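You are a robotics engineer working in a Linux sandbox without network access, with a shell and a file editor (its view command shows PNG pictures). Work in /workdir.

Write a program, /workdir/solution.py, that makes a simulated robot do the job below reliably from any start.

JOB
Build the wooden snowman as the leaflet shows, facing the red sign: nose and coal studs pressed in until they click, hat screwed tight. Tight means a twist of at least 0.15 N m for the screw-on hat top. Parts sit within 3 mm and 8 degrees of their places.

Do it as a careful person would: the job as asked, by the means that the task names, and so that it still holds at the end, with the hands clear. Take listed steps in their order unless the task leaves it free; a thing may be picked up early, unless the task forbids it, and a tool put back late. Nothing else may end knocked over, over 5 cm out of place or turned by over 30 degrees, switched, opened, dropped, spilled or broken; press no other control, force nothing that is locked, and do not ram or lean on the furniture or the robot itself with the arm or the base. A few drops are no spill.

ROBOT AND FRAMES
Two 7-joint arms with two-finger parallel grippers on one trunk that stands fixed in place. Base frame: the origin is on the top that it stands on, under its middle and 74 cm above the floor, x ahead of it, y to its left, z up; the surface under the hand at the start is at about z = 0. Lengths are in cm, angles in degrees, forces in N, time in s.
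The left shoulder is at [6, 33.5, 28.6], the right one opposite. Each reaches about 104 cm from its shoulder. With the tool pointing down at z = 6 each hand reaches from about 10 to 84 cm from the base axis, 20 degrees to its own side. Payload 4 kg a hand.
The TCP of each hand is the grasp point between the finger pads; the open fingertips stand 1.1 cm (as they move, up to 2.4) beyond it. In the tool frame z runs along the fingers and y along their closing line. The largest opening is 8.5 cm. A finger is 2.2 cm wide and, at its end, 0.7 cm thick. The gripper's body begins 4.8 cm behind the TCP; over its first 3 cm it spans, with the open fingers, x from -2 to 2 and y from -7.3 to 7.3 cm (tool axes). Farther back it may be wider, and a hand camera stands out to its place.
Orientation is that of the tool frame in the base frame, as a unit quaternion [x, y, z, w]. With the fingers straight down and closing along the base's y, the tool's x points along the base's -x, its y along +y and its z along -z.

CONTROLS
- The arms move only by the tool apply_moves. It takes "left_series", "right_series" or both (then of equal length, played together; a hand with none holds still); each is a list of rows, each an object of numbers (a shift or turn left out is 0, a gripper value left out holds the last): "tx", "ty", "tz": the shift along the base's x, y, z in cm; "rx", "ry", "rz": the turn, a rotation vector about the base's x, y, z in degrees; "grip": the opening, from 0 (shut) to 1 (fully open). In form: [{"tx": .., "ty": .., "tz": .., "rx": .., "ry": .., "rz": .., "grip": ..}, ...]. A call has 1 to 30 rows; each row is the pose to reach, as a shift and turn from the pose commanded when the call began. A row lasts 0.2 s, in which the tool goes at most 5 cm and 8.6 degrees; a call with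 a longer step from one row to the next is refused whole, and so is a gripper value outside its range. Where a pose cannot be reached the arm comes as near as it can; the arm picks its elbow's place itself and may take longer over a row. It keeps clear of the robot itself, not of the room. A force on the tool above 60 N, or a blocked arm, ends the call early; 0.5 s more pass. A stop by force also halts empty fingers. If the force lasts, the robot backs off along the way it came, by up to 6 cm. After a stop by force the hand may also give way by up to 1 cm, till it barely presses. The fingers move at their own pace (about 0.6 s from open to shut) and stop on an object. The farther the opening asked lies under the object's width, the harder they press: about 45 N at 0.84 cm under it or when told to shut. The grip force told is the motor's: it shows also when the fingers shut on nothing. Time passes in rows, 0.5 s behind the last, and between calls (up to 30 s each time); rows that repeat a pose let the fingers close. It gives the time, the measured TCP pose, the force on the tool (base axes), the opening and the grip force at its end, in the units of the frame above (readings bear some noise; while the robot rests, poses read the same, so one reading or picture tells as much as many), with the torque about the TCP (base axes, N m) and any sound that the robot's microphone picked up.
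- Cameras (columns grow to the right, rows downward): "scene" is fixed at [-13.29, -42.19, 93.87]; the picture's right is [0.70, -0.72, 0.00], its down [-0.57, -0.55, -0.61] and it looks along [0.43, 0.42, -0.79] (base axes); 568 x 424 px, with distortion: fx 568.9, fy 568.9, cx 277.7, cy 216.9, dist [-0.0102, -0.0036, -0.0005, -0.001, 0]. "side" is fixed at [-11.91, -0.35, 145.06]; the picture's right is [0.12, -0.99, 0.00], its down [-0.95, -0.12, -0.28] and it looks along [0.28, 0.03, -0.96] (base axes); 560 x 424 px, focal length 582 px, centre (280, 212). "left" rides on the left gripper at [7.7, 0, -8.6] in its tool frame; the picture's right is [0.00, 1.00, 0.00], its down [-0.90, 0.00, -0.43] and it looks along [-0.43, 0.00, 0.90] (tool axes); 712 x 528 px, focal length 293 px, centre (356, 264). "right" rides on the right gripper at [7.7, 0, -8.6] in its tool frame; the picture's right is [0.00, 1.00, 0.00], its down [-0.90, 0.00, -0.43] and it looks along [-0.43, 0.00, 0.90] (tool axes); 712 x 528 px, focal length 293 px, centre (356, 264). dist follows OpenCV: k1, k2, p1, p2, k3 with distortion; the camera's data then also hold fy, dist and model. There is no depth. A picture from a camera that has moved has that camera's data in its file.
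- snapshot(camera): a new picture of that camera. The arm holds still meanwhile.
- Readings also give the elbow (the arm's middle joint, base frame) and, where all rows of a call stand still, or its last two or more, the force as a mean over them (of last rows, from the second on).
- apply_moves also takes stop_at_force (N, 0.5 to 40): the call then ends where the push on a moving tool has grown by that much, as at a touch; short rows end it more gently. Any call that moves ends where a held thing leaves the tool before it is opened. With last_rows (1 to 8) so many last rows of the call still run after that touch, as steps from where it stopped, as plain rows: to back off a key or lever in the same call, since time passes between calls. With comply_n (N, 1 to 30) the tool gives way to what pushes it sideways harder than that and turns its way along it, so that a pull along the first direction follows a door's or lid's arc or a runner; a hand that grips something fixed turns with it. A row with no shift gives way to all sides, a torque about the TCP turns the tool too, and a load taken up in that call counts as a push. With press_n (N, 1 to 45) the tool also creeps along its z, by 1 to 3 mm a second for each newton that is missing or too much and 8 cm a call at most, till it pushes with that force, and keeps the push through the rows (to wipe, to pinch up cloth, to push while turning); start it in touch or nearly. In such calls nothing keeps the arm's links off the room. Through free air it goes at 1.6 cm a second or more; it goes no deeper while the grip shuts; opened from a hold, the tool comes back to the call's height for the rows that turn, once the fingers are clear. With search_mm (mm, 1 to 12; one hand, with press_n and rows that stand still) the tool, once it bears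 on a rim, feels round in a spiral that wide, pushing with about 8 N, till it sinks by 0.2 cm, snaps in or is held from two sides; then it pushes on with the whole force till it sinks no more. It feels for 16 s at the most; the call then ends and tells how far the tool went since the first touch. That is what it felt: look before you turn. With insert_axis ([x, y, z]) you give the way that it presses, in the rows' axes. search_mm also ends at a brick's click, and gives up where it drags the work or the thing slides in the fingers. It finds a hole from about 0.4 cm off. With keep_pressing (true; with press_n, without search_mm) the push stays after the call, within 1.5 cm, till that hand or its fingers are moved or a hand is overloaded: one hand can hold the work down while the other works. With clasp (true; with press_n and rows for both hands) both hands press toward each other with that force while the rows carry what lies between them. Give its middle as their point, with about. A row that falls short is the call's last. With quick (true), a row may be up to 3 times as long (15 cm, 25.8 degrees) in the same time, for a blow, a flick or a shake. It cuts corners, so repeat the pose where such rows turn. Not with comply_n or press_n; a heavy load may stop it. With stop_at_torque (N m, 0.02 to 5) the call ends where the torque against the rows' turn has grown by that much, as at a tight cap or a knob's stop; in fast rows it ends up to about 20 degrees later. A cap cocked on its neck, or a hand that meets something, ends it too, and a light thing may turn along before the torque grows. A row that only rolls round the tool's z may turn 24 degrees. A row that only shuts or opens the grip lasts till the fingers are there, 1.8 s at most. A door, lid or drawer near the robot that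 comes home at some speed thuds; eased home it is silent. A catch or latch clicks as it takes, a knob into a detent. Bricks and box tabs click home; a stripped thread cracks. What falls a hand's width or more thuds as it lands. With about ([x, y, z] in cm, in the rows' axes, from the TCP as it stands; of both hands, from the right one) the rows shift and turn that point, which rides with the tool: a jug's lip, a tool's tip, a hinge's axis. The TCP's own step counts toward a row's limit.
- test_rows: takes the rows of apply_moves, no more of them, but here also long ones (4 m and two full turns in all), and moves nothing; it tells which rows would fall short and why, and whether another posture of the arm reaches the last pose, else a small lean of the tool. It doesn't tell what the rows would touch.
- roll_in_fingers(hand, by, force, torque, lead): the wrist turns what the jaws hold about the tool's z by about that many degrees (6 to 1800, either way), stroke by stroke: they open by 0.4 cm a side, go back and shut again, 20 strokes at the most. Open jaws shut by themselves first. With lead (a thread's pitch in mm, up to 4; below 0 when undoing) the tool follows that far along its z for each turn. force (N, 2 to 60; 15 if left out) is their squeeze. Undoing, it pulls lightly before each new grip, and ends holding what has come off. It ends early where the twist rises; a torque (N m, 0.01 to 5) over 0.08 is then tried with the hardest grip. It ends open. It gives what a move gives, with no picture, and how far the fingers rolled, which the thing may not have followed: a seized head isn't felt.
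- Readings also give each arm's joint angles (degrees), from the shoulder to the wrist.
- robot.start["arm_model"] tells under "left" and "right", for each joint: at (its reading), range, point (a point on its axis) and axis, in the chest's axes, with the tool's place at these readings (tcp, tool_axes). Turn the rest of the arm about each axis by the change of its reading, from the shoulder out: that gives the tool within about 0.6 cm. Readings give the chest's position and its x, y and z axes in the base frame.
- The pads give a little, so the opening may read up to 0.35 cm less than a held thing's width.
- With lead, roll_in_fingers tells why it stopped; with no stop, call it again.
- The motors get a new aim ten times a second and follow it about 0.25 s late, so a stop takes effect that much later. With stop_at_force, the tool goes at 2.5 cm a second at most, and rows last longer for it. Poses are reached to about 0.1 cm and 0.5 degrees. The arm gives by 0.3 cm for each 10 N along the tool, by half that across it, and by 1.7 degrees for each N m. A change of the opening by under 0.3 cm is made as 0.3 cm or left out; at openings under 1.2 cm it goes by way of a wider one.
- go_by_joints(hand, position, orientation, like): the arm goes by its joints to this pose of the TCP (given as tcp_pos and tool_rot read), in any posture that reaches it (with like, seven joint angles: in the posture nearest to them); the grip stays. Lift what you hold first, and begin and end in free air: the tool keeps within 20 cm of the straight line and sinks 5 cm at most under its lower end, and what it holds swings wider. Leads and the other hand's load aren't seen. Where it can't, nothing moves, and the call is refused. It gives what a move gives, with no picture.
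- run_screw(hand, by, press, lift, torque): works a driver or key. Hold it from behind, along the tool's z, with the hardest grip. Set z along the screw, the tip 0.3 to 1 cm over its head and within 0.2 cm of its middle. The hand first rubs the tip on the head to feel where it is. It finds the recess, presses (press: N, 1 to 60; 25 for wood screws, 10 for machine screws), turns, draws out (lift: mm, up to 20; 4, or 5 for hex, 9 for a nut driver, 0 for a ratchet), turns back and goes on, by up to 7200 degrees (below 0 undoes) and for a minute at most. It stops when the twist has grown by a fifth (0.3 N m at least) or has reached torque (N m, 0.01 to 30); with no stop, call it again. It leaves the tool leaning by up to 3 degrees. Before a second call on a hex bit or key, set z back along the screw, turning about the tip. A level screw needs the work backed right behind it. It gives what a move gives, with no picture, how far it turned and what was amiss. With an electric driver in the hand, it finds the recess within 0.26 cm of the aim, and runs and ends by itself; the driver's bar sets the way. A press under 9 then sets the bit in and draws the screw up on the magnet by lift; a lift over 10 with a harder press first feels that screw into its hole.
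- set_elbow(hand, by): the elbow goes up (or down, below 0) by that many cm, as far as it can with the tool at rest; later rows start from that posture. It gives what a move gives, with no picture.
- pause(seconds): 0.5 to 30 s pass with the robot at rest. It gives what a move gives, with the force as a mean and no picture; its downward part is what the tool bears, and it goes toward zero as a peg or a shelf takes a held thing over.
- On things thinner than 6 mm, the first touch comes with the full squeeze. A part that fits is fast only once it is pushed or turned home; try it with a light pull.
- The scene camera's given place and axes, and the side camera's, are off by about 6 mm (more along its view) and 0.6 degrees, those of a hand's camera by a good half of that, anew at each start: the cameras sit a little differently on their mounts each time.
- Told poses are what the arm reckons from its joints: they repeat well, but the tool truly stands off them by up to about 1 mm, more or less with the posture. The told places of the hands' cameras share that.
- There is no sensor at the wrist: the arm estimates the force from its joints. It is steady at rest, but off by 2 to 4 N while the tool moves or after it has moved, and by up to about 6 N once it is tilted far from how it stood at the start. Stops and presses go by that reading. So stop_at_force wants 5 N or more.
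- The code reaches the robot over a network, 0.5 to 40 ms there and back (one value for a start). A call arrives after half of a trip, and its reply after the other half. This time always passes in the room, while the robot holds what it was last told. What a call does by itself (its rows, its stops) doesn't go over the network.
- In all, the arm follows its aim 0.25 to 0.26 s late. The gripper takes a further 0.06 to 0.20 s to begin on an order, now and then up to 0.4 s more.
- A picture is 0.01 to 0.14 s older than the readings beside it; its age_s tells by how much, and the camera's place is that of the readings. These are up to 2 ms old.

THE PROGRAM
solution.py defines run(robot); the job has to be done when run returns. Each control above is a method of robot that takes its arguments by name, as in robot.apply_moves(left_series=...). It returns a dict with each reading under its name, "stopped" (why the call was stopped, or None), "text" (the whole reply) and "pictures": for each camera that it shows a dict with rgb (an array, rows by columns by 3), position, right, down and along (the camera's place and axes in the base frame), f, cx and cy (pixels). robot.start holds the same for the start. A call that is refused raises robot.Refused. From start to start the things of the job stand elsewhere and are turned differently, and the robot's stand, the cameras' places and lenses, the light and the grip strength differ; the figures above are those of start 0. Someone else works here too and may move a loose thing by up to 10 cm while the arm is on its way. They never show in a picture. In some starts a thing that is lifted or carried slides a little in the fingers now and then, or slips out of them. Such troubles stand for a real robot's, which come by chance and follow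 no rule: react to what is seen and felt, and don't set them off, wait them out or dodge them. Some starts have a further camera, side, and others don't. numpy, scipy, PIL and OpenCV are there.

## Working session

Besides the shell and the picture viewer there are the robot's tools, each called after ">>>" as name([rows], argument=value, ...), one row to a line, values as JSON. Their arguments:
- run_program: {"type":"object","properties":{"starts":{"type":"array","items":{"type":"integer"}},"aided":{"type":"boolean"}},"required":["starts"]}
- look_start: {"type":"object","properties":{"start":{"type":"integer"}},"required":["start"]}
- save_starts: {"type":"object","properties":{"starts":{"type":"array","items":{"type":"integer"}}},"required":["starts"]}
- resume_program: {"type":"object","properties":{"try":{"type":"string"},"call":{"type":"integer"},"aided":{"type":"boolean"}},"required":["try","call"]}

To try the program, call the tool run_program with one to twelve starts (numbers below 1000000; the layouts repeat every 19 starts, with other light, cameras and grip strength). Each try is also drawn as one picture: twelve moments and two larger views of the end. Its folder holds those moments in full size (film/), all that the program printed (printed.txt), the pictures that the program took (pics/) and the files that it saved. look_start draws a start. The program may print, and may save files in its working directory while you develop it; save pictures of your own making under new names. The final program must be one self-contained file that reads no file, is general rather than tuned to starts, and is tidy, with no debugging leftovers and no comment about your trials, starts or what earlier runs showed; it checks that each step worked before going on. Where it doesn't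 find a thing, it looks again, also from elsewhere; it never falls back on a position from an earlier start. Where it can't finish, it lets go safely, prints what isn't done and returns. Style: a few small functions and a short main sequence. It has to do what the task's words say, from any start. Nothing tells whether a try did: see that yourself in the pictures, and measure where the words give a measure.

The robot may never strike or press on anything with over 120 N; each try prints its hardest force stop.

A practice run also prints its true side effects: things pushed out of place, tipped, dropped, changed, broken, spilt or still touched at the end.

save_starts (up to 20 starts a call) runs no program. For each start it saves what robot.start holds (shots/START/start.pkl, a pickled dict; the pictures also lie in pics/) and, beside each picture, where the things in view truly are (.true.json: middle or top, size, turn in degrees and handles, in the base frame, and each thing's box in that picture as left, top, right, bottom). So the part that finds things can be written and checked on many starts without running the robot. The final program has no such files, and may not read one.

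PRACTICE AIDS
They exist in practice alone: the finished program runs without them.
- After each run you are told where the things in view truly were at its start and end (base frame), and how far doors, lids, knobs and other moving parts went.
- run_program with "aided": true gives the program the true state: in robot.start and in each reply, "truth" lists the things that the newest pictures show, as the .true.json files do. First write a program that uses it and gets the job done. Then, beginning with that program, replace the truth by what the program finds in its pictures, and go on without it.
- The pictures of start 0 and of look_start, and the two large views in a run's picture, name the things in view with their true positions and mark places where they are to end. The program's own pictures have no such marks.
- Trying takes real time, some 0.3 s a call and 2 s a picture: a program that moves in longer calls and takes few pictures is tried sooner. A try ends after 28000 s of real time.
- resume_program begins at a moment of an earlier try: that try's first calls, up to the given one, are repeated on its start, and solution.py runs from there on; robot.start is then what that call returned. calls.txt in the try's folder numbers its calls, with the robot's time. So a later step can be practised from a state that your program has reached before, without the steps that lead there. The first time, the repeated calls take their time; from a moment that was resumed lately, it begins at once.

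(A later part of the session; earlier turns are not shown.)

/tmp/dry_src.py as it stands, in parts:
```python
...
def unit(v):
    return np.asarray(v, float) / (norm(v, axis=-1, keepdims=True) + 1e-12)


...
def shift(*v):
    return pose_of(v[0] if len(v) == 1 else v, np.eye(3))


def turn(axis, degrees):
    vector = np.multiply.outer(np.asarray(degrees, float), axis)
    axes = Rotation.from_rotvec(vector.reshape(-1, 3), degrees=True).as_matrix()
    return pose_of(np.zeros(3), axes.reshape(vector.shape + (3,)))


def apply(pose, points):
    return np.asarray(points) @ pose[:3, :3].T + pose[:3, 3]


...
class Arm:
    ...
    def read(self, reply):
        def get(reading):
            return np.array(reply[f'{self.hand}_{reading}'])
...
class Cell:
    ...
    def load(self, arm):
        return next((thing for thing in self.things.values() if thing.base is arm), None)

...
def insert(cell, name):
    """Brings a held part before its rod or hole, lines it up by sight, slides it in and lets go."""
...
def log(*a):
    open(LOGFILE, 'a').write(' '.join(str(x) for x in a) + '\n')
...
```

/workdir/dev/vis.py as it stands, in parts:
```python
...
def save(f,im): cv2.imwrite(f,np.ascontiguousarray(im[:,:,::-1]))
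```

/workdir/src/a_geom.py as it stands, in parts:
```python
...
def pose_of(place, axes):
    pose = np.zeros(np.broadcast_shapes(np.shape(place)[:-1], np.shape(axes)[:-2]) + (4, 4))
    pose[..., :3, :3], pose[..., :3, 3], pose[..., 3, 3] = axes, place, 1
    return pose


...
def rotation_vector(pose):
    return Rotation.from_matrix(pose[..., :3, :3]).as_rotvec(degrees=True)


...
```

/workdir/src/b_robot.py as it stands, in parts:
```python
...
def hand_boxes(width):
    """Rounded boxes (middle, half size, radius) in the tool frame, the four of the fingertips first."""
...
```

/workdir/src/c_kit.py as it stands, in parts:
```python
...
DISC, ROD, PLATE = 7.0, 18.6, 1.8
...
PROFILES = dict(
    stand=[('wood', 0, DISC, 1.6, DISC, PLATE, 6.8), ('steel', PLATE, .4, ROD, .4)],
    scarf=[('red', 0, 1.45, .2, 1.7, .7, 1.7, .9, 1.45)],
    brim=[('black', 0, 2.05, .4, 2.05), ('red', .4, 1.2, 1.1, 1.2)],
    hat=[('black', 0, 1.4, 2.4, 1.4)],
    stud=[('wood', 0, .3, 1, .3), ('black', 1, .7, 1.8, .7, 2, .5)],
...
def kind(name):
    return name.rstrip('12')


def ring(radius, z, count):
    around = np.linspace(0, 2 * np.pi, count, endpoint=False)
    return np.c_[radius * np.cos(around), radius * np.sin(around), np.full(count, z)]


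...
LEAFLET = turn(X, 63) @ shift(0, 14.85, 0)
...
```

View /workdir/dev/m.png

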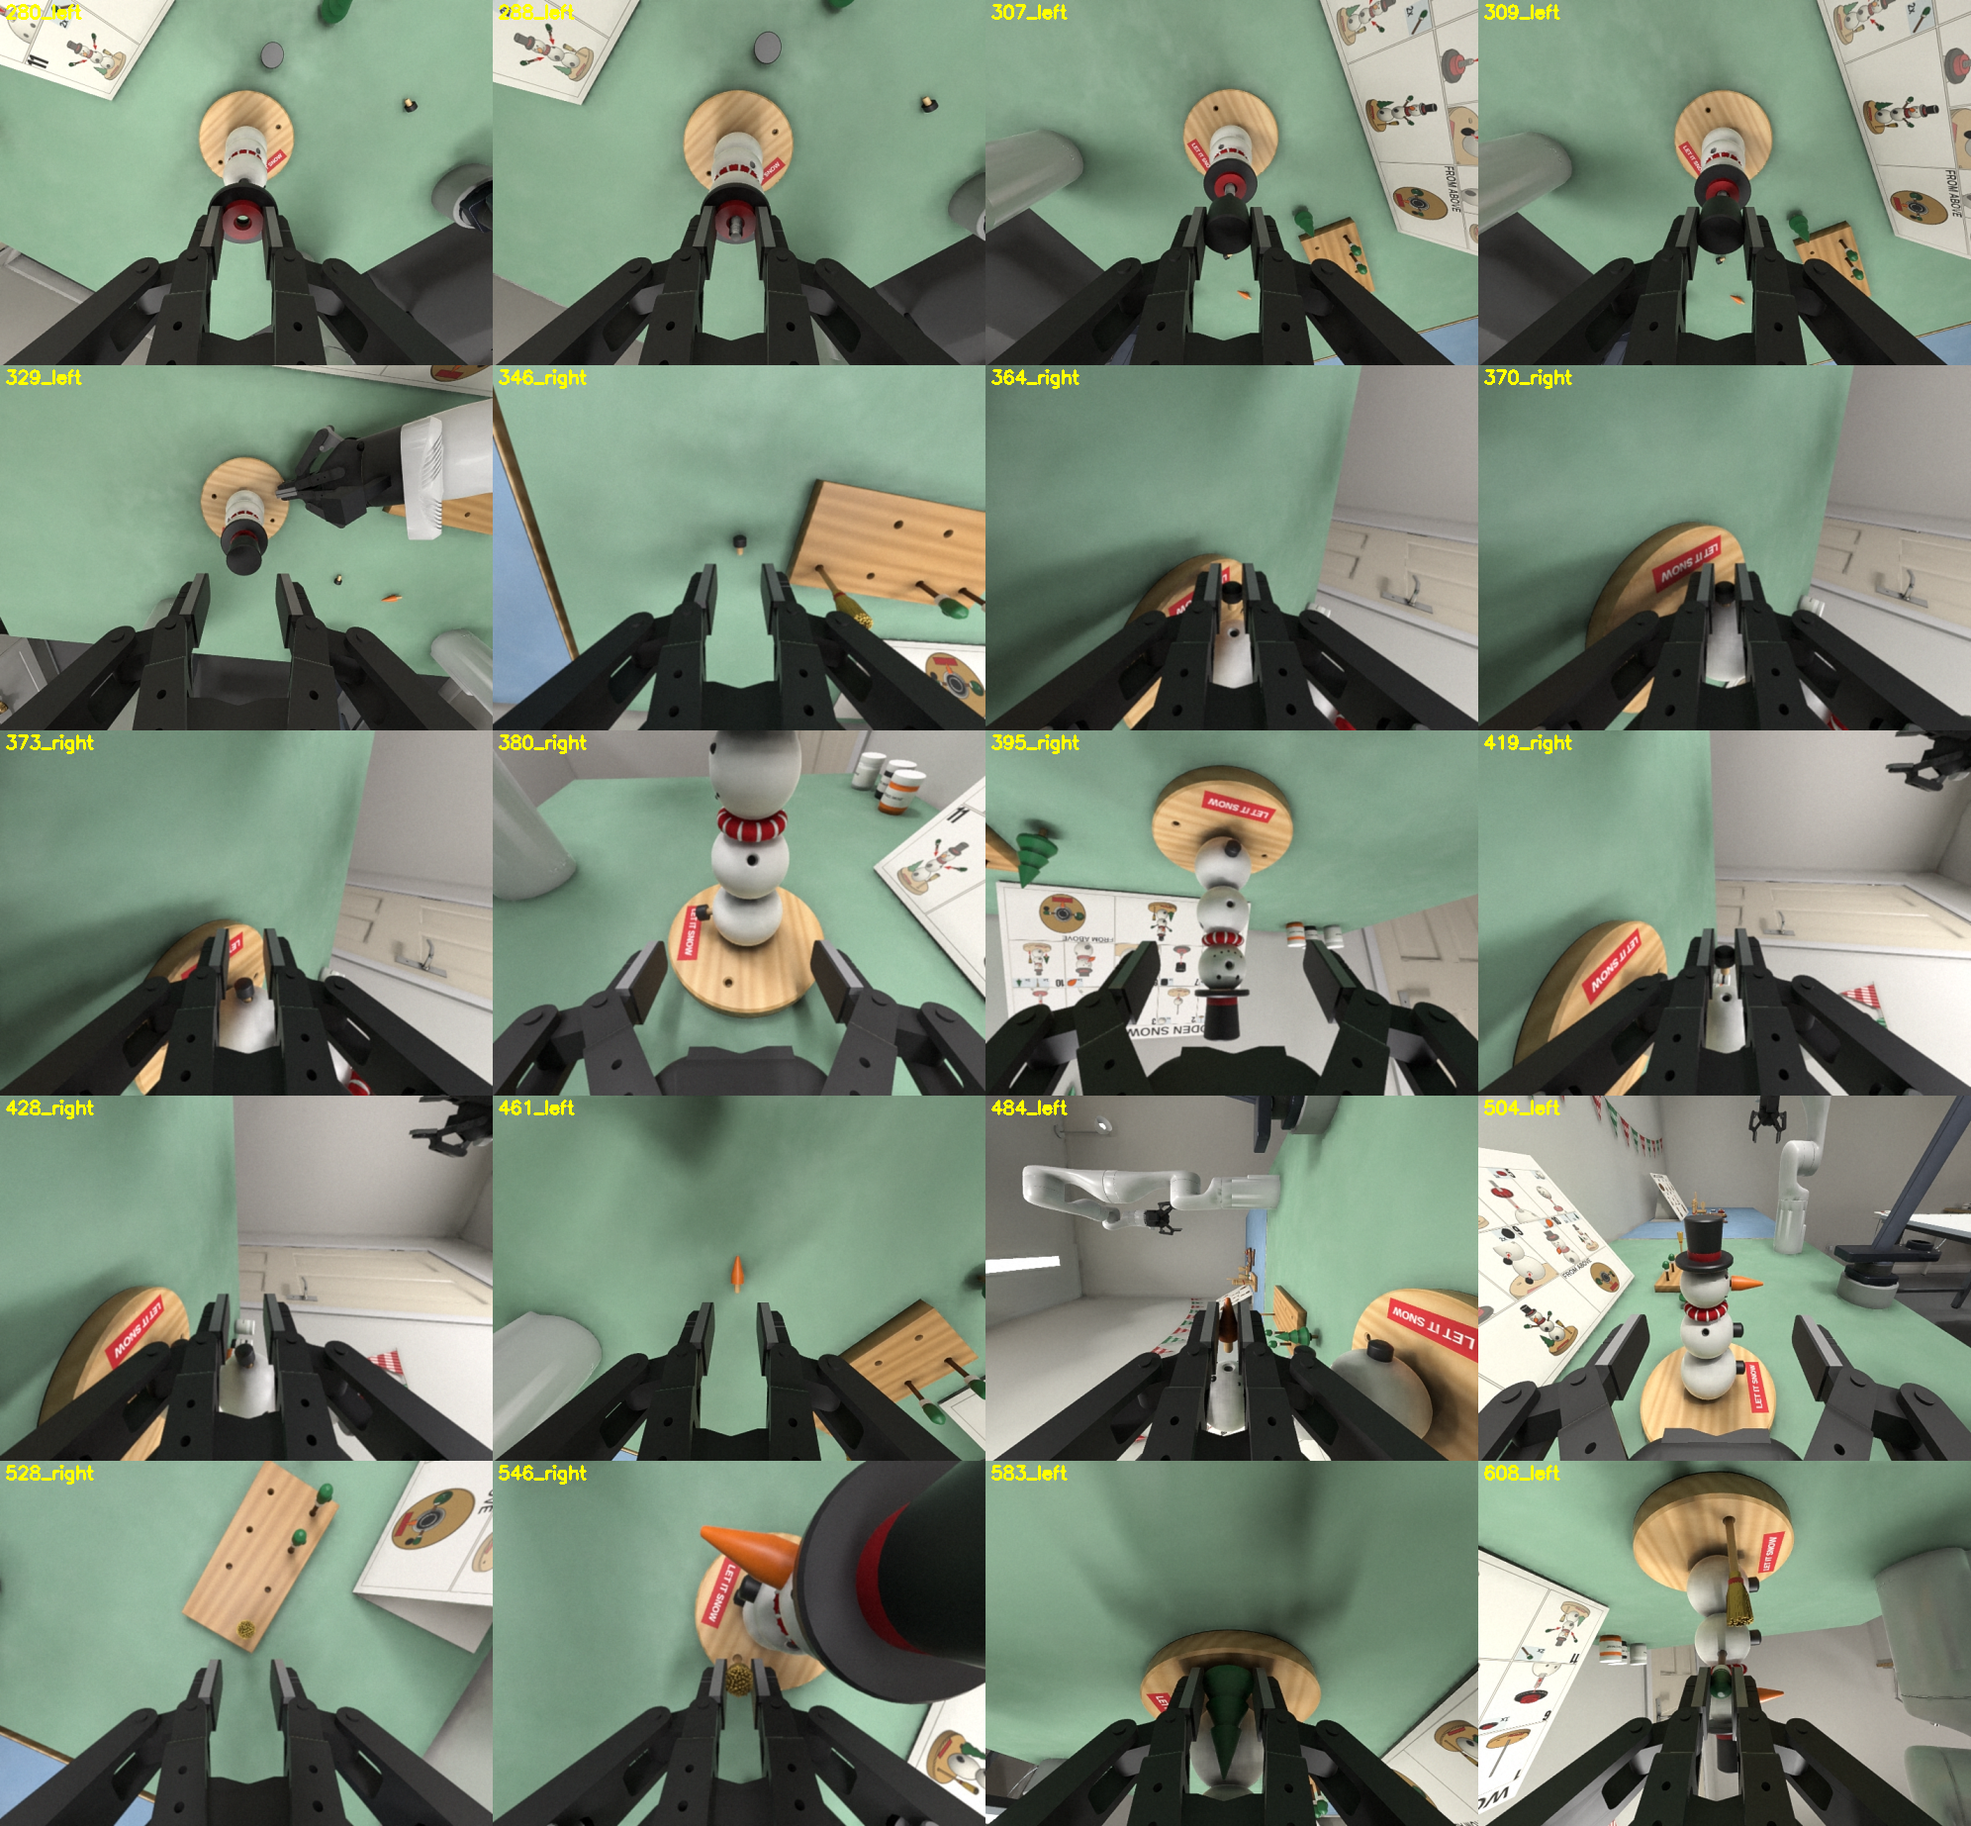

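```bash
cd /workdir && python - <<'E'
import json,glob,pickle,numpy as np,cv2
np.set_printoptions(precision=2,suppress=True,linewidth=200)
for d in [f'shots/{i}' for i in range(19)]+sorted(glob.glob('runs/009*'))+glob.glob('runs/017*'):
    o=[]
    for h in('left','right'):
        c=json.load(open(f'{d}/pics/000_{h}.json')); im=cv2.imread(f'{d}/pics/000_{h}.png')[:,:,::-1].astype(float)
        g=im[(im[...,1]>im[...,0]*1.1)&(im[...,1]>im[...,2]*1.03)&(im[...,1]>70)]
        o.append((im.shape[:2],c['f'],c['cx'],c['cy'],c.get('dist'),np.median(g,0).astype(int).tolist()))
    print(d,*o)
print(c)
p=pickle.load(open('runs/017_start106/look_020.pkl','rb')); print(p['pic'],p['tool'],p['before'].keys())
E
```

```text
shots/0 ((528, 712), 293.0, 356.0, 264.0, None, [128, 163, 136]) ((528, 712), 293.0, 356.0, 264.0, None, [150, 187, 160])
shots/1 ((528, 712), 293.0, 356.0, 264.0, None, [108, 135, 107]) ((528, 712), 293.0, 356.0, 264.0, None, [113, 146, 116])
shots/2 ((528, 712), 293.0, 356.0, 264.0, None, [148, 183, 155]) ((528, 712), 293.0, 356.0, 264.0, None, [141, 179, 156])
shots/3 ((528, 712), 293.0, 356.0, 264.0, None, [147, 189, 169]) ((528, 712), 293.0, 356.0, 264.0, None, [157, 197, 174])
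shots/4 ((528, 712), 293.0, 356.0, 264.0, None, [160, 182, 140]) ((528, 712), 293.0, 356.0, 264.0, None, [155, 182, 144])
shots/5 ((528, 712), 293.0, 356.0, 264.0, None, [113, 153, 133]) ((528, 712), 293.0, 356.0, 264.0, None, [131, 169, 145])
shots/6 ((528, 712), 293.0, 356.0, 264.0, None, [131, 166, 145]) ((528, 712), 293.0, 356.0, 264.0, None, [119, 159, 141])
shots/7 ((528, 712), 293.0, 356.0, 264.0, None, [123, 151, 116]) ((528, 712), 293.0, 356.0, 264.0, None, [131, 162, 128])
shots/8 ((528, 712), 293.0, 356.0, 264.0, None, [116, 141, 114]) ((528, 712), 293.0, 356.0, 264.0, None, [146, 182, 154])
shots/9 ((528, 712), 293.0, 356.0, 264.0, None, [106, 134, 113]) ((528, 712), 293.0, 356.0, 264.0, None, [158, 188, 157])
shots/10 ((528, 712), 293.0, 356.0, 264.0, None, [117, 144, 119]) ((528, 712), 293.0, 356.0, 264.0, None, [144, 173, 142])
shots/11 ((528, 712), 293.0, 356.0, 264.0, None, [143, 176, 148]) ((528, 712), 293.0, 356.0, 264.0, None, [141, 183, 158])
shots/12 ((528, 712), 293.0, 356.0, 264.0, None, [107, 137, 109]) ((528, 712), 293.0, 356.0, 264.0, None, [156, 191, 153])
shots/13 ((528, 712), 293.0, 356.0, 264.0, None, [141, 165, 126]) ((528, 712), 293.0, 356.0, 264.0, None, [139, 165, 136])
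shots/14 ((528, 712), 293.0, 356.0, 264.0, None, [128, 149, 120]) ((528, 712), 293.0, 356.0, 264.0, None, [149, 182, 154])
shots/15 ((528, 712), 293.0, 356.0, 264.0, None, [96, 127, 104]) ((528, 712), 293.0, 356.0, 264.0, None, [145, 173, 144])
shots/16 ((528, 712), 293.0, 356.0, 264.0, None, [117, 133, 104]) ((528, 712), 293.0, 356.0, 264.0, None, [164, 192, 157])
shots/17 ((528, 712), 293.0, 356.0, 264.0, None, [124, 149, 125]) ((528, 712), 293.0, 356.0, 264.0, None, [129, 161, 137])
shots/18 ((528, 712), 293.0, 356.0, 264.0, None, [139, 179, 154]) ((528, 712), 293.0, 356.0, 264.0, None, [146, 178, 150])
runs/009_start100 ((528, 712), 293.0, 356.0, 264.0, None, [100, 121, 93]) ((528, 712), 293.0, 356.0, 264.0, None, [117, 144, 121])
runs/009_start101 ((528, 712), 293.0, 356.0, 264.0, None, [135, 174, 147]) ((528, 712), 293.0, 356.0, 264.0, None, [128, 155, 127])
runs/009_start102 ((528, 712), 293.0, 356.0, 264.0, None, [130, 169, 146]) ((528, 712), 293.0, 356.0, 264.0, None, [125, 157, 134])
runs/009_start103 ((528, 712), 293.0, 356.0, 264.0, None, [132, 167, 142]) ((528, 712), 293.0, 356.0, 264.0, None, [139, 179, 157])
runs/009_start104 ((528, 712), 293.0, 356.0, 264.0, None, [129, 155, 121]) ((528, 712), 293.0, 356.0, 264.0, None, [163, 207, 172])
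runs/009_start105 ((528, 712), 293.0, 356.0, 264.0, None, [115, 144, 117]) ((528, 712), 293.0, 356.0, 264.0, None, [143, 186, 160])
runs/009_start106 ((528, 712), 293.0, 356.0, 264.0, None, [134, 165, 138]) ((528, 712), 293.0, 356.0, 264.0, None, [153, 188, 162])
runs/009_start107 ((528, 712), 293.0, 356.0, 264.0, None, [107, 132, 106]) ((528, 712), 293.0, 356.0, 264.0, None, [167, 188, 148])
runs/017_start0 ((528, 712), 293.0, 356.0, 264.0, None, [128, 163, 136]) ((528, 712), 293.0, 356.0, 264.0, None, [150, 187, 160])
runs/017_start102 ((528, 712), 293.0, 356.0, 264.0, None, [130, 169, 146]) ((528, 712), 293.0, 356.0, 264.0, None, [125, 157, 134])
runs/017_start106 ((528, 712), 293.0, 356.0, 264.0, None, [134, 165, 138]) ((528, 712), 293.0, 356.0, 264.0, None, [153, 188, 162])
runs/017_start105 ((528, 712), 293.0, 356.0, 264.0, None, [115, 144, 117]) ((528, 712), 293.0, 356.0, 264.0, None, [143, 186, 160])
{'position': [36.83, -12.09, 34.71], 'right': [-0.0017, 1.0, -0.0004], 'down': [0.9021, 0.0016, 0.4316], 'along': [0.4316, 0.0003, -0.9021], 'f': 293.0, 'cx': 356.0, 'cy': 264.0, 'age_s': 0.037}
{'position': array([35.86, 32.6 , 23.8 ]), 'right': array([ 0.96, -0.26,  0.  ]), 'down': array([-0.1 , -0.37,  0.92]), 'along': array([-0.24, -0.89, -0.38]), 'f': 293.0, 'cx': 356.0, 'cy': 264.0, 'age_s': 0.042} [[ 0.2   0.97 -0.17 32.97]
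 [ 0.72 -0.26 -0.65 21.62]
 [-0.67  0.   -0.74 22.62]
 [ 0.    0.    0.    1.  ]] dict_keys(['board', 'stud1', 'stud2', 'nose', 'hat', 'broom', 'tree', 'twig1', 'twig2', 'brim', 'scarf', 'head', 'middle', 'big', 'stand', 'leaflet'])
```

```bash
mkdir -p /workdir/dev/v && cd /workdir/dev && cat > data.py <<'E'
import glob, pickle, json, numpy as np, cv2
def looks(run):
    d = glob.glob(f'/workdir/runs/{run}')[0]
    P = [f for f in sorted(glob.glob(d + '/pics/*_[lr]*.png'), key=lambda f: int(f.split('/')[-1].split('_')[0])) if '/000_' not in f]
    L = [pickle.load(open(f, 'rb')) for f in sorted(glob.glob(d + '/look_*.pkl'))]
    assert len(P) == len(L), (len(P), len(L))
    for f, l in zip(P, L):
        l['file'] = f
        assert np.allclose(json.load(open(f[:-4] + '.json'))['position'], l['pic']['position'])
    return L
def rgb(l): return cv2.imread(l['file'])[:, :, ::-1].copy()
RUNS = ['017_start106', '017_start105', '017_start102', '017_start0']
E
python - <<'E'
import sys; sys.path.insert(0,'/workdir/dev')
from data import *
exec(open('/workdir/src/a_geom.py').read())
np.set_printoptions(precision=3,suppress=True,linewidth=200)
for run in RUNS:
    L=looks(run); M=[]
    for l in L:
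        p=l['pic']; T=pose_of(np.array(p['position']),np.transpose([p['right'],p['down'],p['along']]))
        m=inv(l['tool'])@T; M.append(np.r_[m[:3,3],rotation_vector(m)])
    M=np.array(M); print(run,len(L),np.median(M,0),M.std(0),abs(M-np.median(M,0)).max(0))
print(Rotation.from_rotvec(np.median(M,0)[3:],degrees=True).as_matrix())
E
grep -h "truth.*model" ../runs/017_start*/log.txt | wc -l
python - <<'E'
import re,glob,numpy as np
np.set_printoptions(precision=2,suppress=True,linewidth=200)
for f in glob.glob('/workdir/runs/017*/log.txt'):
    cur=None;way=None;first=False
    for l in open(f):
        if l.startswith('>> insert'): cur=l.split()[-1]; first=True
        elif l.startswith('>>'): cur=None
        if 'way to' in l: way=l.strip()
        if cur and first and l.startswith('     truth '+cur):
            n=[float(x) for x in re.findall(r'-?\d+\.?\d*',l.split(cur)[1])]
            d=np.array(n[:3])-n[5:8]; first=False
            if np.linalg.norm(d)>.14: print(f[-20:],cur,d,n[3:5],n[8],way[20:])
E
```

```text
017_start106 85 [  7.657   0.047  -8.547 -19.983 -19.986  88.36 ] [0.079 0.08  0.045 0.069 0.067 0.058] [0.157 0.193 0.103 0.189 0.141 0.207]
017_start105 102 [  7.63    0.014  -8.598 -20.012 -19.974  88.283] [0.086 0.064 0.043 0.078 0.068 0.059] [0.19  0.161 0.096 0.234 0.19  0.202]
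017_start102 68 [  7.651   0.06   -8.575 -20.011 -20.001  88.34 ] [0.07  0.086 0.035 0.076 0.082 0.048] [0.162 0.18  0.088 0.196 0.232 0.122]
017_start0 75 [  7.706  -0.017  -8.56  -19.989 -20.009  88.406] [0.077 0.065 0.056 0.049 0.046 0.05 ] [0.165 0.137 0.132 0.14  0.121 0.114]
[[-0.001 -0.903 -0.431]
 [ 1.    -0.    -0.   ]
 [ 0.    -0.431  0.903]]
436
017_start106/log.txt twig1 [-0.06 -0.19  0.03] [-7.0, 55.0] -7.0 the twig left 1.01 z [ 0.04  0.82 -0.57] x [-0.16 -0.56 -0.81]
017_start105/log.txt brim [-0.02  0.09 -0.36] [172.0, 2.0] 180.0 the brim right 0.9 z [ 0.27  0.21 -0.94] x [0.75 0.57 0.34]
017_start105/log.txt nose [ 0.13  0.32 -0.02] [84.0, 89.0] -96.0 the nose left 0.62 z [-0.34 -0.93 -0.12] x [-0.94  0.34  0.03]
017_start105/log.txt tree [-0.29 -0.19 -0.1 ] [-59.0, 40.0] -34.0 the tree right 0.71 z [ 0.11 -0.33 -0.94] x [-0.3   0.89 -0.35]
017_start105/log.txt twig1 [-0.07 -0.02 -0.13] [18.0, 55.0] 18.0 the twig left 0.99 z [ 0.09  0.81 -0.57] x [0.89 0.2  0.41]
017_start105/log.txt twig2 [ 0.04  0.14 -0.07] [-83.0, 55.0] -83.0 the twig left 0.95 z [-0.09 -0.82 -0.57] x [ 0.89 -0.32  0.32]
```

```bash
cd /workdir && ls runs/017_start106 | grep -v look_; sed -n 1,12p runs/017_start106/calls.txt | cut -c1-250; python - <<'E'
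import sys,pickle; sys.path.insert(0,'/workdir/dev')
from data import *
exec(open('/workdir/src/a_geom.py').read())
np.set_printoptions(precision=3,suppress=True,linewidth=200)
for i in range(6):
  st=pickle.load(open(f'shots/{i}/start.pkl','rb'))
  for h in('left','right'):
    p=st['pictures'][h]; T=pose_of(np.array(p['position']),np.transpose([p['right'],p['down'],p['along']]))
    m=inv(pose_of(np.array(st[h+'_tcp_pos']),Rotation.from_quat(st[h+'_tool_rot']).as_matrix()))@T; print(h,m[:3,3],rotation_vector(m))
L=looks(RUNS[0])
for l in L[:40]:
    p=l['pic']; T=pose_of(np.array(p['position']),np.transpose([p['right'],p['down'],p['along']]))
    m=inv(l['tool'])@T; print(l['call'],l['hand'],m[:3,3]-[7.7,0,-8.6], l['tool'][:3,:3]@(m[:3,3]-[7.7,0,-8.6]),p['age_s'])
E
```

```text
calls.txt
film
film.png
log.txt
pics
printed.txt
solution.py
1 3.2 s go_by_joints
2 6.4 s go_by_joints
3 9.6 s go_by_joints
4 11.2 s go_by_joints
5 11.2 s snapshot
6 16.9 s go_by_joints
7 22.8 s go_by_joints
8 28.5 s go_by_joints
9 28.6 s snapshot
10 34.0 s go_by_joints
11 39.4 s go_by_joints
12 44.7 s go_by_joints
left [ 7.803 -0.04  -8.556] [-19.931 -19.967  88.424]
right [ 7.58 -0.02 -8.63] [-20.024 -20.029  88.449]
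left [ 7.64  -0.107 -8.55 ] [-20.042 -19.897  88.446]
right [ 7.698  0.115 -8.655] [-20.016 -19.93   88.428]
left [ 7.643  0.103 -8.556] [-20.105 -19.873  88.413]
right [ 7.723 -0.032 -8.605] [-20.066 -19.903  88.435]
left [ 7.573  0.015 -8.555] [-19.827 -19.875  88.354]
right [ 7.753 -0.026 -8.606] [-19.873 -19.824  88.294]
left [ 7.603  0.02  -8.575] [-20.003 -19.907  88.42 ]
right [ 7.797  0.    -8.614] [-20.053 -19.988  88.417]
left [ 7.623 -0.05  -8.575] [-20.081 -19.908  88.44 ]
right [ 7.71  0.06 -8.61] [-20.099 -20.007  88.403]
5 left [ 0.08 -0.07  0.06] [-0.08 -0.07 -0.06] 0.054
9 left [-0.104 -0.098  0.04 ] [-0.098 -0.09  -0.066] 0.038
13 left [ 0.09  -0.075  0.06 ] [-0.09  -0.075 -0.06 ] 0.039
21 right [-0.12   0.063 -0.007] [0.132 0.03  0.007] 0.033
25 right [ 0.063 -0.079  0.047] [ 0.096  0.056 -0.009] 0.05
29 right [-0.095  0.064  0.   ] [ 0.095  0.064 -0.001] 0.035
38 left [-0.077  0.114  0.073] [-0.116 -0.074 -0.073] 0.043
54 left [ 0.07  -0.1    0.037] [-0.082 -0.081 -0.054] 0.025
58 left [-0.133  0.073  0.065] [-0.136 -0.067 -0.065] 0.045
72 left [ 0.077 -0.07   0.014] [-0.07  -0.07  -0.034] 0.037
82 right [-0.113  0.073  0.015] [ 0.128  0.041 -0.015] 0.038
87 right [-0.002 -0.146 -0.026] [0.136 0.055 0.021] 0.052
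97 right [-0.009 -0.137 -0.051] [0.132 0.046 0.042] 0.037
99 right [-0.016 -0.121 -0.012] [0.103 0.064 0.019] 0.05
104 right [-0.034 -0.144 -0.016] [0.117 0.085 0.034] 0.028
112 right [-0.126  0.018  0.063] [0.125 0.052 0.045] 0.031
121 left [-0.084  0.115  0.015] [-0.101 -0.061 -0.08 ] 0.024
125 left [-0.016 -0.063  0.097] [-0.085 -0.051 -0.062] 0.055
137 left [-0.034 -0.059  0.102] [-0.081 -0.075 -0.053] 0.03
139 left [-0.06  -0.067  0.119] [-0.097 -0.102 -0.049] 0.042
144 left [-0.069 -0.03   0.13 ] [-0.064 -0.126 -0.051] 0.038
155 right [-0.105  0.037  0.08 ] [0.116 0.07  0.017] 0.035
161 right [ 0.073  0.059 -0.018] [0.085 0.04  0.018] 0.043
171 right [ 0.088  0.082 -0.024] [0.115 0.036 0.023] 0.029
173 right [ 0.079  0.077 -0.026] [0.106 0.031 0.026] 0.041
178 right [0.111 0.04  0.008] [ 0.09   0.076 -0.008] 0.034
181 right [ 0.108  0.09  -0.012] [0.131 0.049 0.012] 0.033
186 right [-0.122  0.009  0.055] [0.127 0.043 0.013] 0.034
197 left [-0.004 -0.141  0.085] [-0.083 -0.114 -0.085] 0.044
208 left [-0.053 -0.109  0.032] [-0.069 -0.1   -0.032] 0.053
210 left [-0.066 -0.08   0.056] [-0.036 -0.097 -0.056] 0.056
215 left [-0.022 -0.097  0.061] [-0.073 -0.067 -0.061] 0.046
221 left [ 0.113 -0.043 -0.014] [-0.09  -0.069 -0.045] 0.033
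225 left [0.044 0.08  0.089] [-0.074 -0.054 -0.089] 0.053
237 left [0.013 0.135 0.06 ] [-0.085 -0.105 -0.061] 0.054
239 left [-0.026  0.177  0.068] [-0.144 -0.107 -0.067] 0.033
244 left [-0.043  0.109  0.046] [-0.108 -0.045 -0.046] 0.048
247 left [-0.001  0.138  0.065] [-0.095 -0.1   -0.066] 0.043
251 left [-0.113  0.042  0.069] [-0.114 -0.04  -0.069] 0.042
262 left [-0.124 -0.033  0.065] [-0.091 -0.09  -0.065] 0.053
```

```bash
cd /workdir && python - <<'E'
import sys,pickle; sys.path.insert(0,'/workdir/dev')
from data import *
exec(open('/workdir/src/a_geom.py').read())
np.set_printoptions(precision=3,suppress=True,linewidth=200)
for run in RUNS:
  for h in ('left','right'):
    A=[];b=[];R=[]
    for l in looks(run):
        if l['hand']!=h: continue
        p=l['pic']; T=pose_of(np.array(p['position']),np.transpose([p['right'],p['down'],p['along']]))
        A.append(np.c_[l['tool'][:3,:3],np.eye(3)]); b.append(T[:3,3]-l['tool'][:3,3]); R.append((inv(l['tool'])@T)[:3,2])
    A=np.vstack(A);b=np.concatenate(b);x=np.linalg.lstsq(A,b,rcond=None)[0]; print(h,x,(A@x-b).std(),np.mean(R,0),np.degrees(np.arcsin(np.mean(R,0)[0])))
E
grep -A22 '>> insert tree' runs/017_start105/log.txt | tail -24 | grep -v go_by | cut -c1-170; grep -n 'truth tree' runs/017_start105/log.txt | head -20
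```

```text
left [ 7.685  0.001 -8.608 -0.085 -0.077 -0.073] 0.016497455079956876 [-0.431  0.     0.903] -25.502250137609625
right [ 7.682  0.    -8.609  0.114  0.05   0.008] 0.017357661627819394 [-0.43   0.     0.903] -25.464876480590558
left [ 7.68   0.003 -8.614 -0.103 -0.017 -0.063] 0.01686614416564855 [-0.431  0.     0.903] -25.508001247973557
right [ 7.682  0.    -8.612  0.108 -0.018  0.008] 0.01779548372050799 [-0.43   0.001  0.903] -25.48775205455974
left [ 7.683 -0.001 -8.599 -0.088  0.068 -0.059] 0.01642691213768593 [-0.431 -0.     0.902] -25.524119301987252
right [ 7.687  0.001 -8.599  0.065 -0.091  0.017] 0.019073571797860966 [-0.431  0.     0.903] -25.505656329840384
left [ 7.711  0.004 -8.605 -0.094 -0.037 -0.068] 0.01894205971156918 [-0.431 -0.     0.903] -25.500805026393323
right [ 7.686 -0.004 -8.62   0.105  0.008  0.003] 0.02020840576452538 [-0.431 -0.     0.903] -25.502390139136825
--
>> insert tree
   way to the place of the tree right 0.71 z [ 0.11 -0.33 -0.94] x [-0.3   0.89 -0.35]
[648] snap right
     truth stud1 [26.4, 14.4, 4.5] -95.0 90 model [26.21 14.35  4.5 ] 175
     truth scarf [29.2, 14.0, 12.1] -28.0 0 model [29.1  14.1  12.15] -26
     truth tree [29.7, 18.9, 7.4] -59.0 40 model [29.99 19.09  7.5 ] -34
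[649] 1378s apply r [30.16 19.93  6.97] F [-0.4  0.3  0.7] Tz -0.02 w 3.17 37.6 [71 62 -1 50 13 84 33]   {'stops so far': 1} 
[650] snap right
     truth stud1 [26.4, 14.4, 4.5] -95.0 90 model [26.21 14.35  4.5 ] 175
     truth scarf [29.2, 14.0, 12.1] -28.0 0 model [29.1  14.1  12.15] -26
     truth tree [30.1, 19.0, 6.6] -59.0 40 model [30.12 19.03  6.58] -34
[651] 1379s apply r [30.06 19.93  6.2 ] F [ 0.3 -1.5  0.7] Tz -0.02 w 3.17 37.9 [72 63 -1 50 13 84 33]   {'stops so far': 1} 
[652] 1380s apply r [30.12 19.94  6.01] F [0.5 0.5 0.1] Tz -0.1 w 3.17 37.6 [71 63 -1 50 13 83 33]   {'stops so far': 1} 
890:     truth tree [39.9, -8.9, 1.7] -155.0 84 model [39.9  -8.9   2.85] -155
911:     truth tree [29.7, 18.9, 7.4] -59.0 40 model [29.99 19.09  7.5 ] -34
916:     truth tree [30.1, 19.0, 6.6] -59.0 40 model [30.12 19.03  6.58] -34
924:     truth tree [30.1, 19.3, 4.1] -57.0 45 model [30.09 19.41  4.13] -34
930:     truth tree [30.1, 19.3, 4.1] -57.0 45 model [30.05 19.05  3.95] -34
950:     truth tree [30.1, 19.3, 4.1] -57.0 45 model [30.05 19.05  3.95] -34
966:     truth tree [30.1, 19.3, 4.1] -57.0 45 model [30.05 19.05  3.95] -34
972:     truth tree [30.1, 19.3, 4.1] -57.0 45 model [30.05 19.05  3.95] -34
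980:     truth tree [30.1, 19.3, 4.1] -57.0 45 model [30.05 19.05  3.95] -34
987:     truth tree [30.1, 19.3, 4.1] -57.0 45 model [30.05 19.05  3.95] -34
1001:     truth tree [30.1, 19.3, 4.1] -57.0 45 model [30.05 19.05  3.95] -34
1028:     truth tree [30.1, 19.3, 4.1] -57.0 45 model [30.05 19.05  3.95] -34
1035:     truth tree [30.1, 19.3, 4.1] -57.0 45 model [30.05 19.05  3.95] -34
1044:     truth tree [30.1, 19.3, 4.1] -57.0 45 model [30.05 19.05  3.95] -34
1051:     truth tree [30.1, 19.3, 4.1] -57.0 45 model [30.05 19.05  3.95] -34
```

```bash
cd /workdir/dev && cat > v/sight0.py <<'E'

Piece = namedtuple('Piece', 'colour points facing', defaults=[None])
Patch = namedtuple('Patch', 'depth thing colour points')
MOUNT = shift(7.685, 0, -8.607) @ turn(Y, -25.5) @ turn(Z, 90)
AROUND = unit(Rotation.random(4000, random_state=0).apply(Z))

def turned(colour, *profile):
    return Piece(colour, np.vstack([ring(r, z, int(20 + 5 * r)) for z, r in np.reshape(profile, (-1, 2))]))
def block(*sides):
    return np.array(np.meshgrid(*sides), float).reshape(3, -1).T
def spot(pose, radius):
    return Piece('black', apply(pose, ring(radius, 0, 16)), pose[:3, 2])
SHAPES = {name: [turned(*piece) for piece in pieces] for name, pieces in PROFILES.items()}
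SHAPES['board'] = [Piece('wood', block((-10.5, 10.5), (-5.2, 5.2), (0, PLATE)))]
SHAPES['leaflet'] = [Piece('white', apply(LEAFLET, block((-21, 21), (-14.85, 14.85), 0)))]
SHAPES['stand'].append(Piece('red', block((4.2, 5.8), (-3, 3), PLATE), Z))
E
cat > v/t1.py <<'E'
import sys; sys.path.insert(0,'/workdir/dev')
from data import *; import vis
for f in 'a_geom b_robot c_kit'.split(): exec(open(f'/workdir/src/{f}.py').read())
exec(open('/workdir/dev/v/sight0.py').read())
L=looks(sys.argv[1]); ims=[]
for i in map(int,sys.argv[2:]):
    l=L[i]; p=l['pic']; p={k:np.array(v) for k,v in p.items()}; im=cv2.resize(rgb(l),None,fx=1,fy=1)
    T=pose_of(p['position'],np.transpose([p['right'],p['down'],p['along']])); tool=T@inv(MOUNT)
    def pr(P):
        q=apply(inv(T),P); return (q[:,:2]/np.maximum(q[:,2:],.5)*293+[355.5,263.5]).clip(-3000,3000)
    for n,(b,pose) in l['before'].items():
        for pc in SHAPES[kind(n)]:
            cv2.polylines(im,[(cv2.convexHull(pr(apply(pose,pc.points)).astype(np.float32))*16).astype(np.int32)],True,(255,0,255),1,cv2.LINE_AA,4)
    for b in hand_boxes(l['width'])[:9]:
        cv2.polylines(im,[(cv2.convexHull(pr(apply(tool,b[:3]+block(*[(-h,h) for h in b[3:6]]))).astype(np.float32))*16).astype(np.int32)],True,(0,255,255),1,cv2.LINE_AA,4)
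    ims.append(im)
vis.save('/workdir/dev/m.png',np.vstack([np.hstack(ims[i:i+2]) for i in range(0,len(ims),2)]))
E
python v/t1.py 017_start106 2 12 44 49
```

```text
(no output)
```

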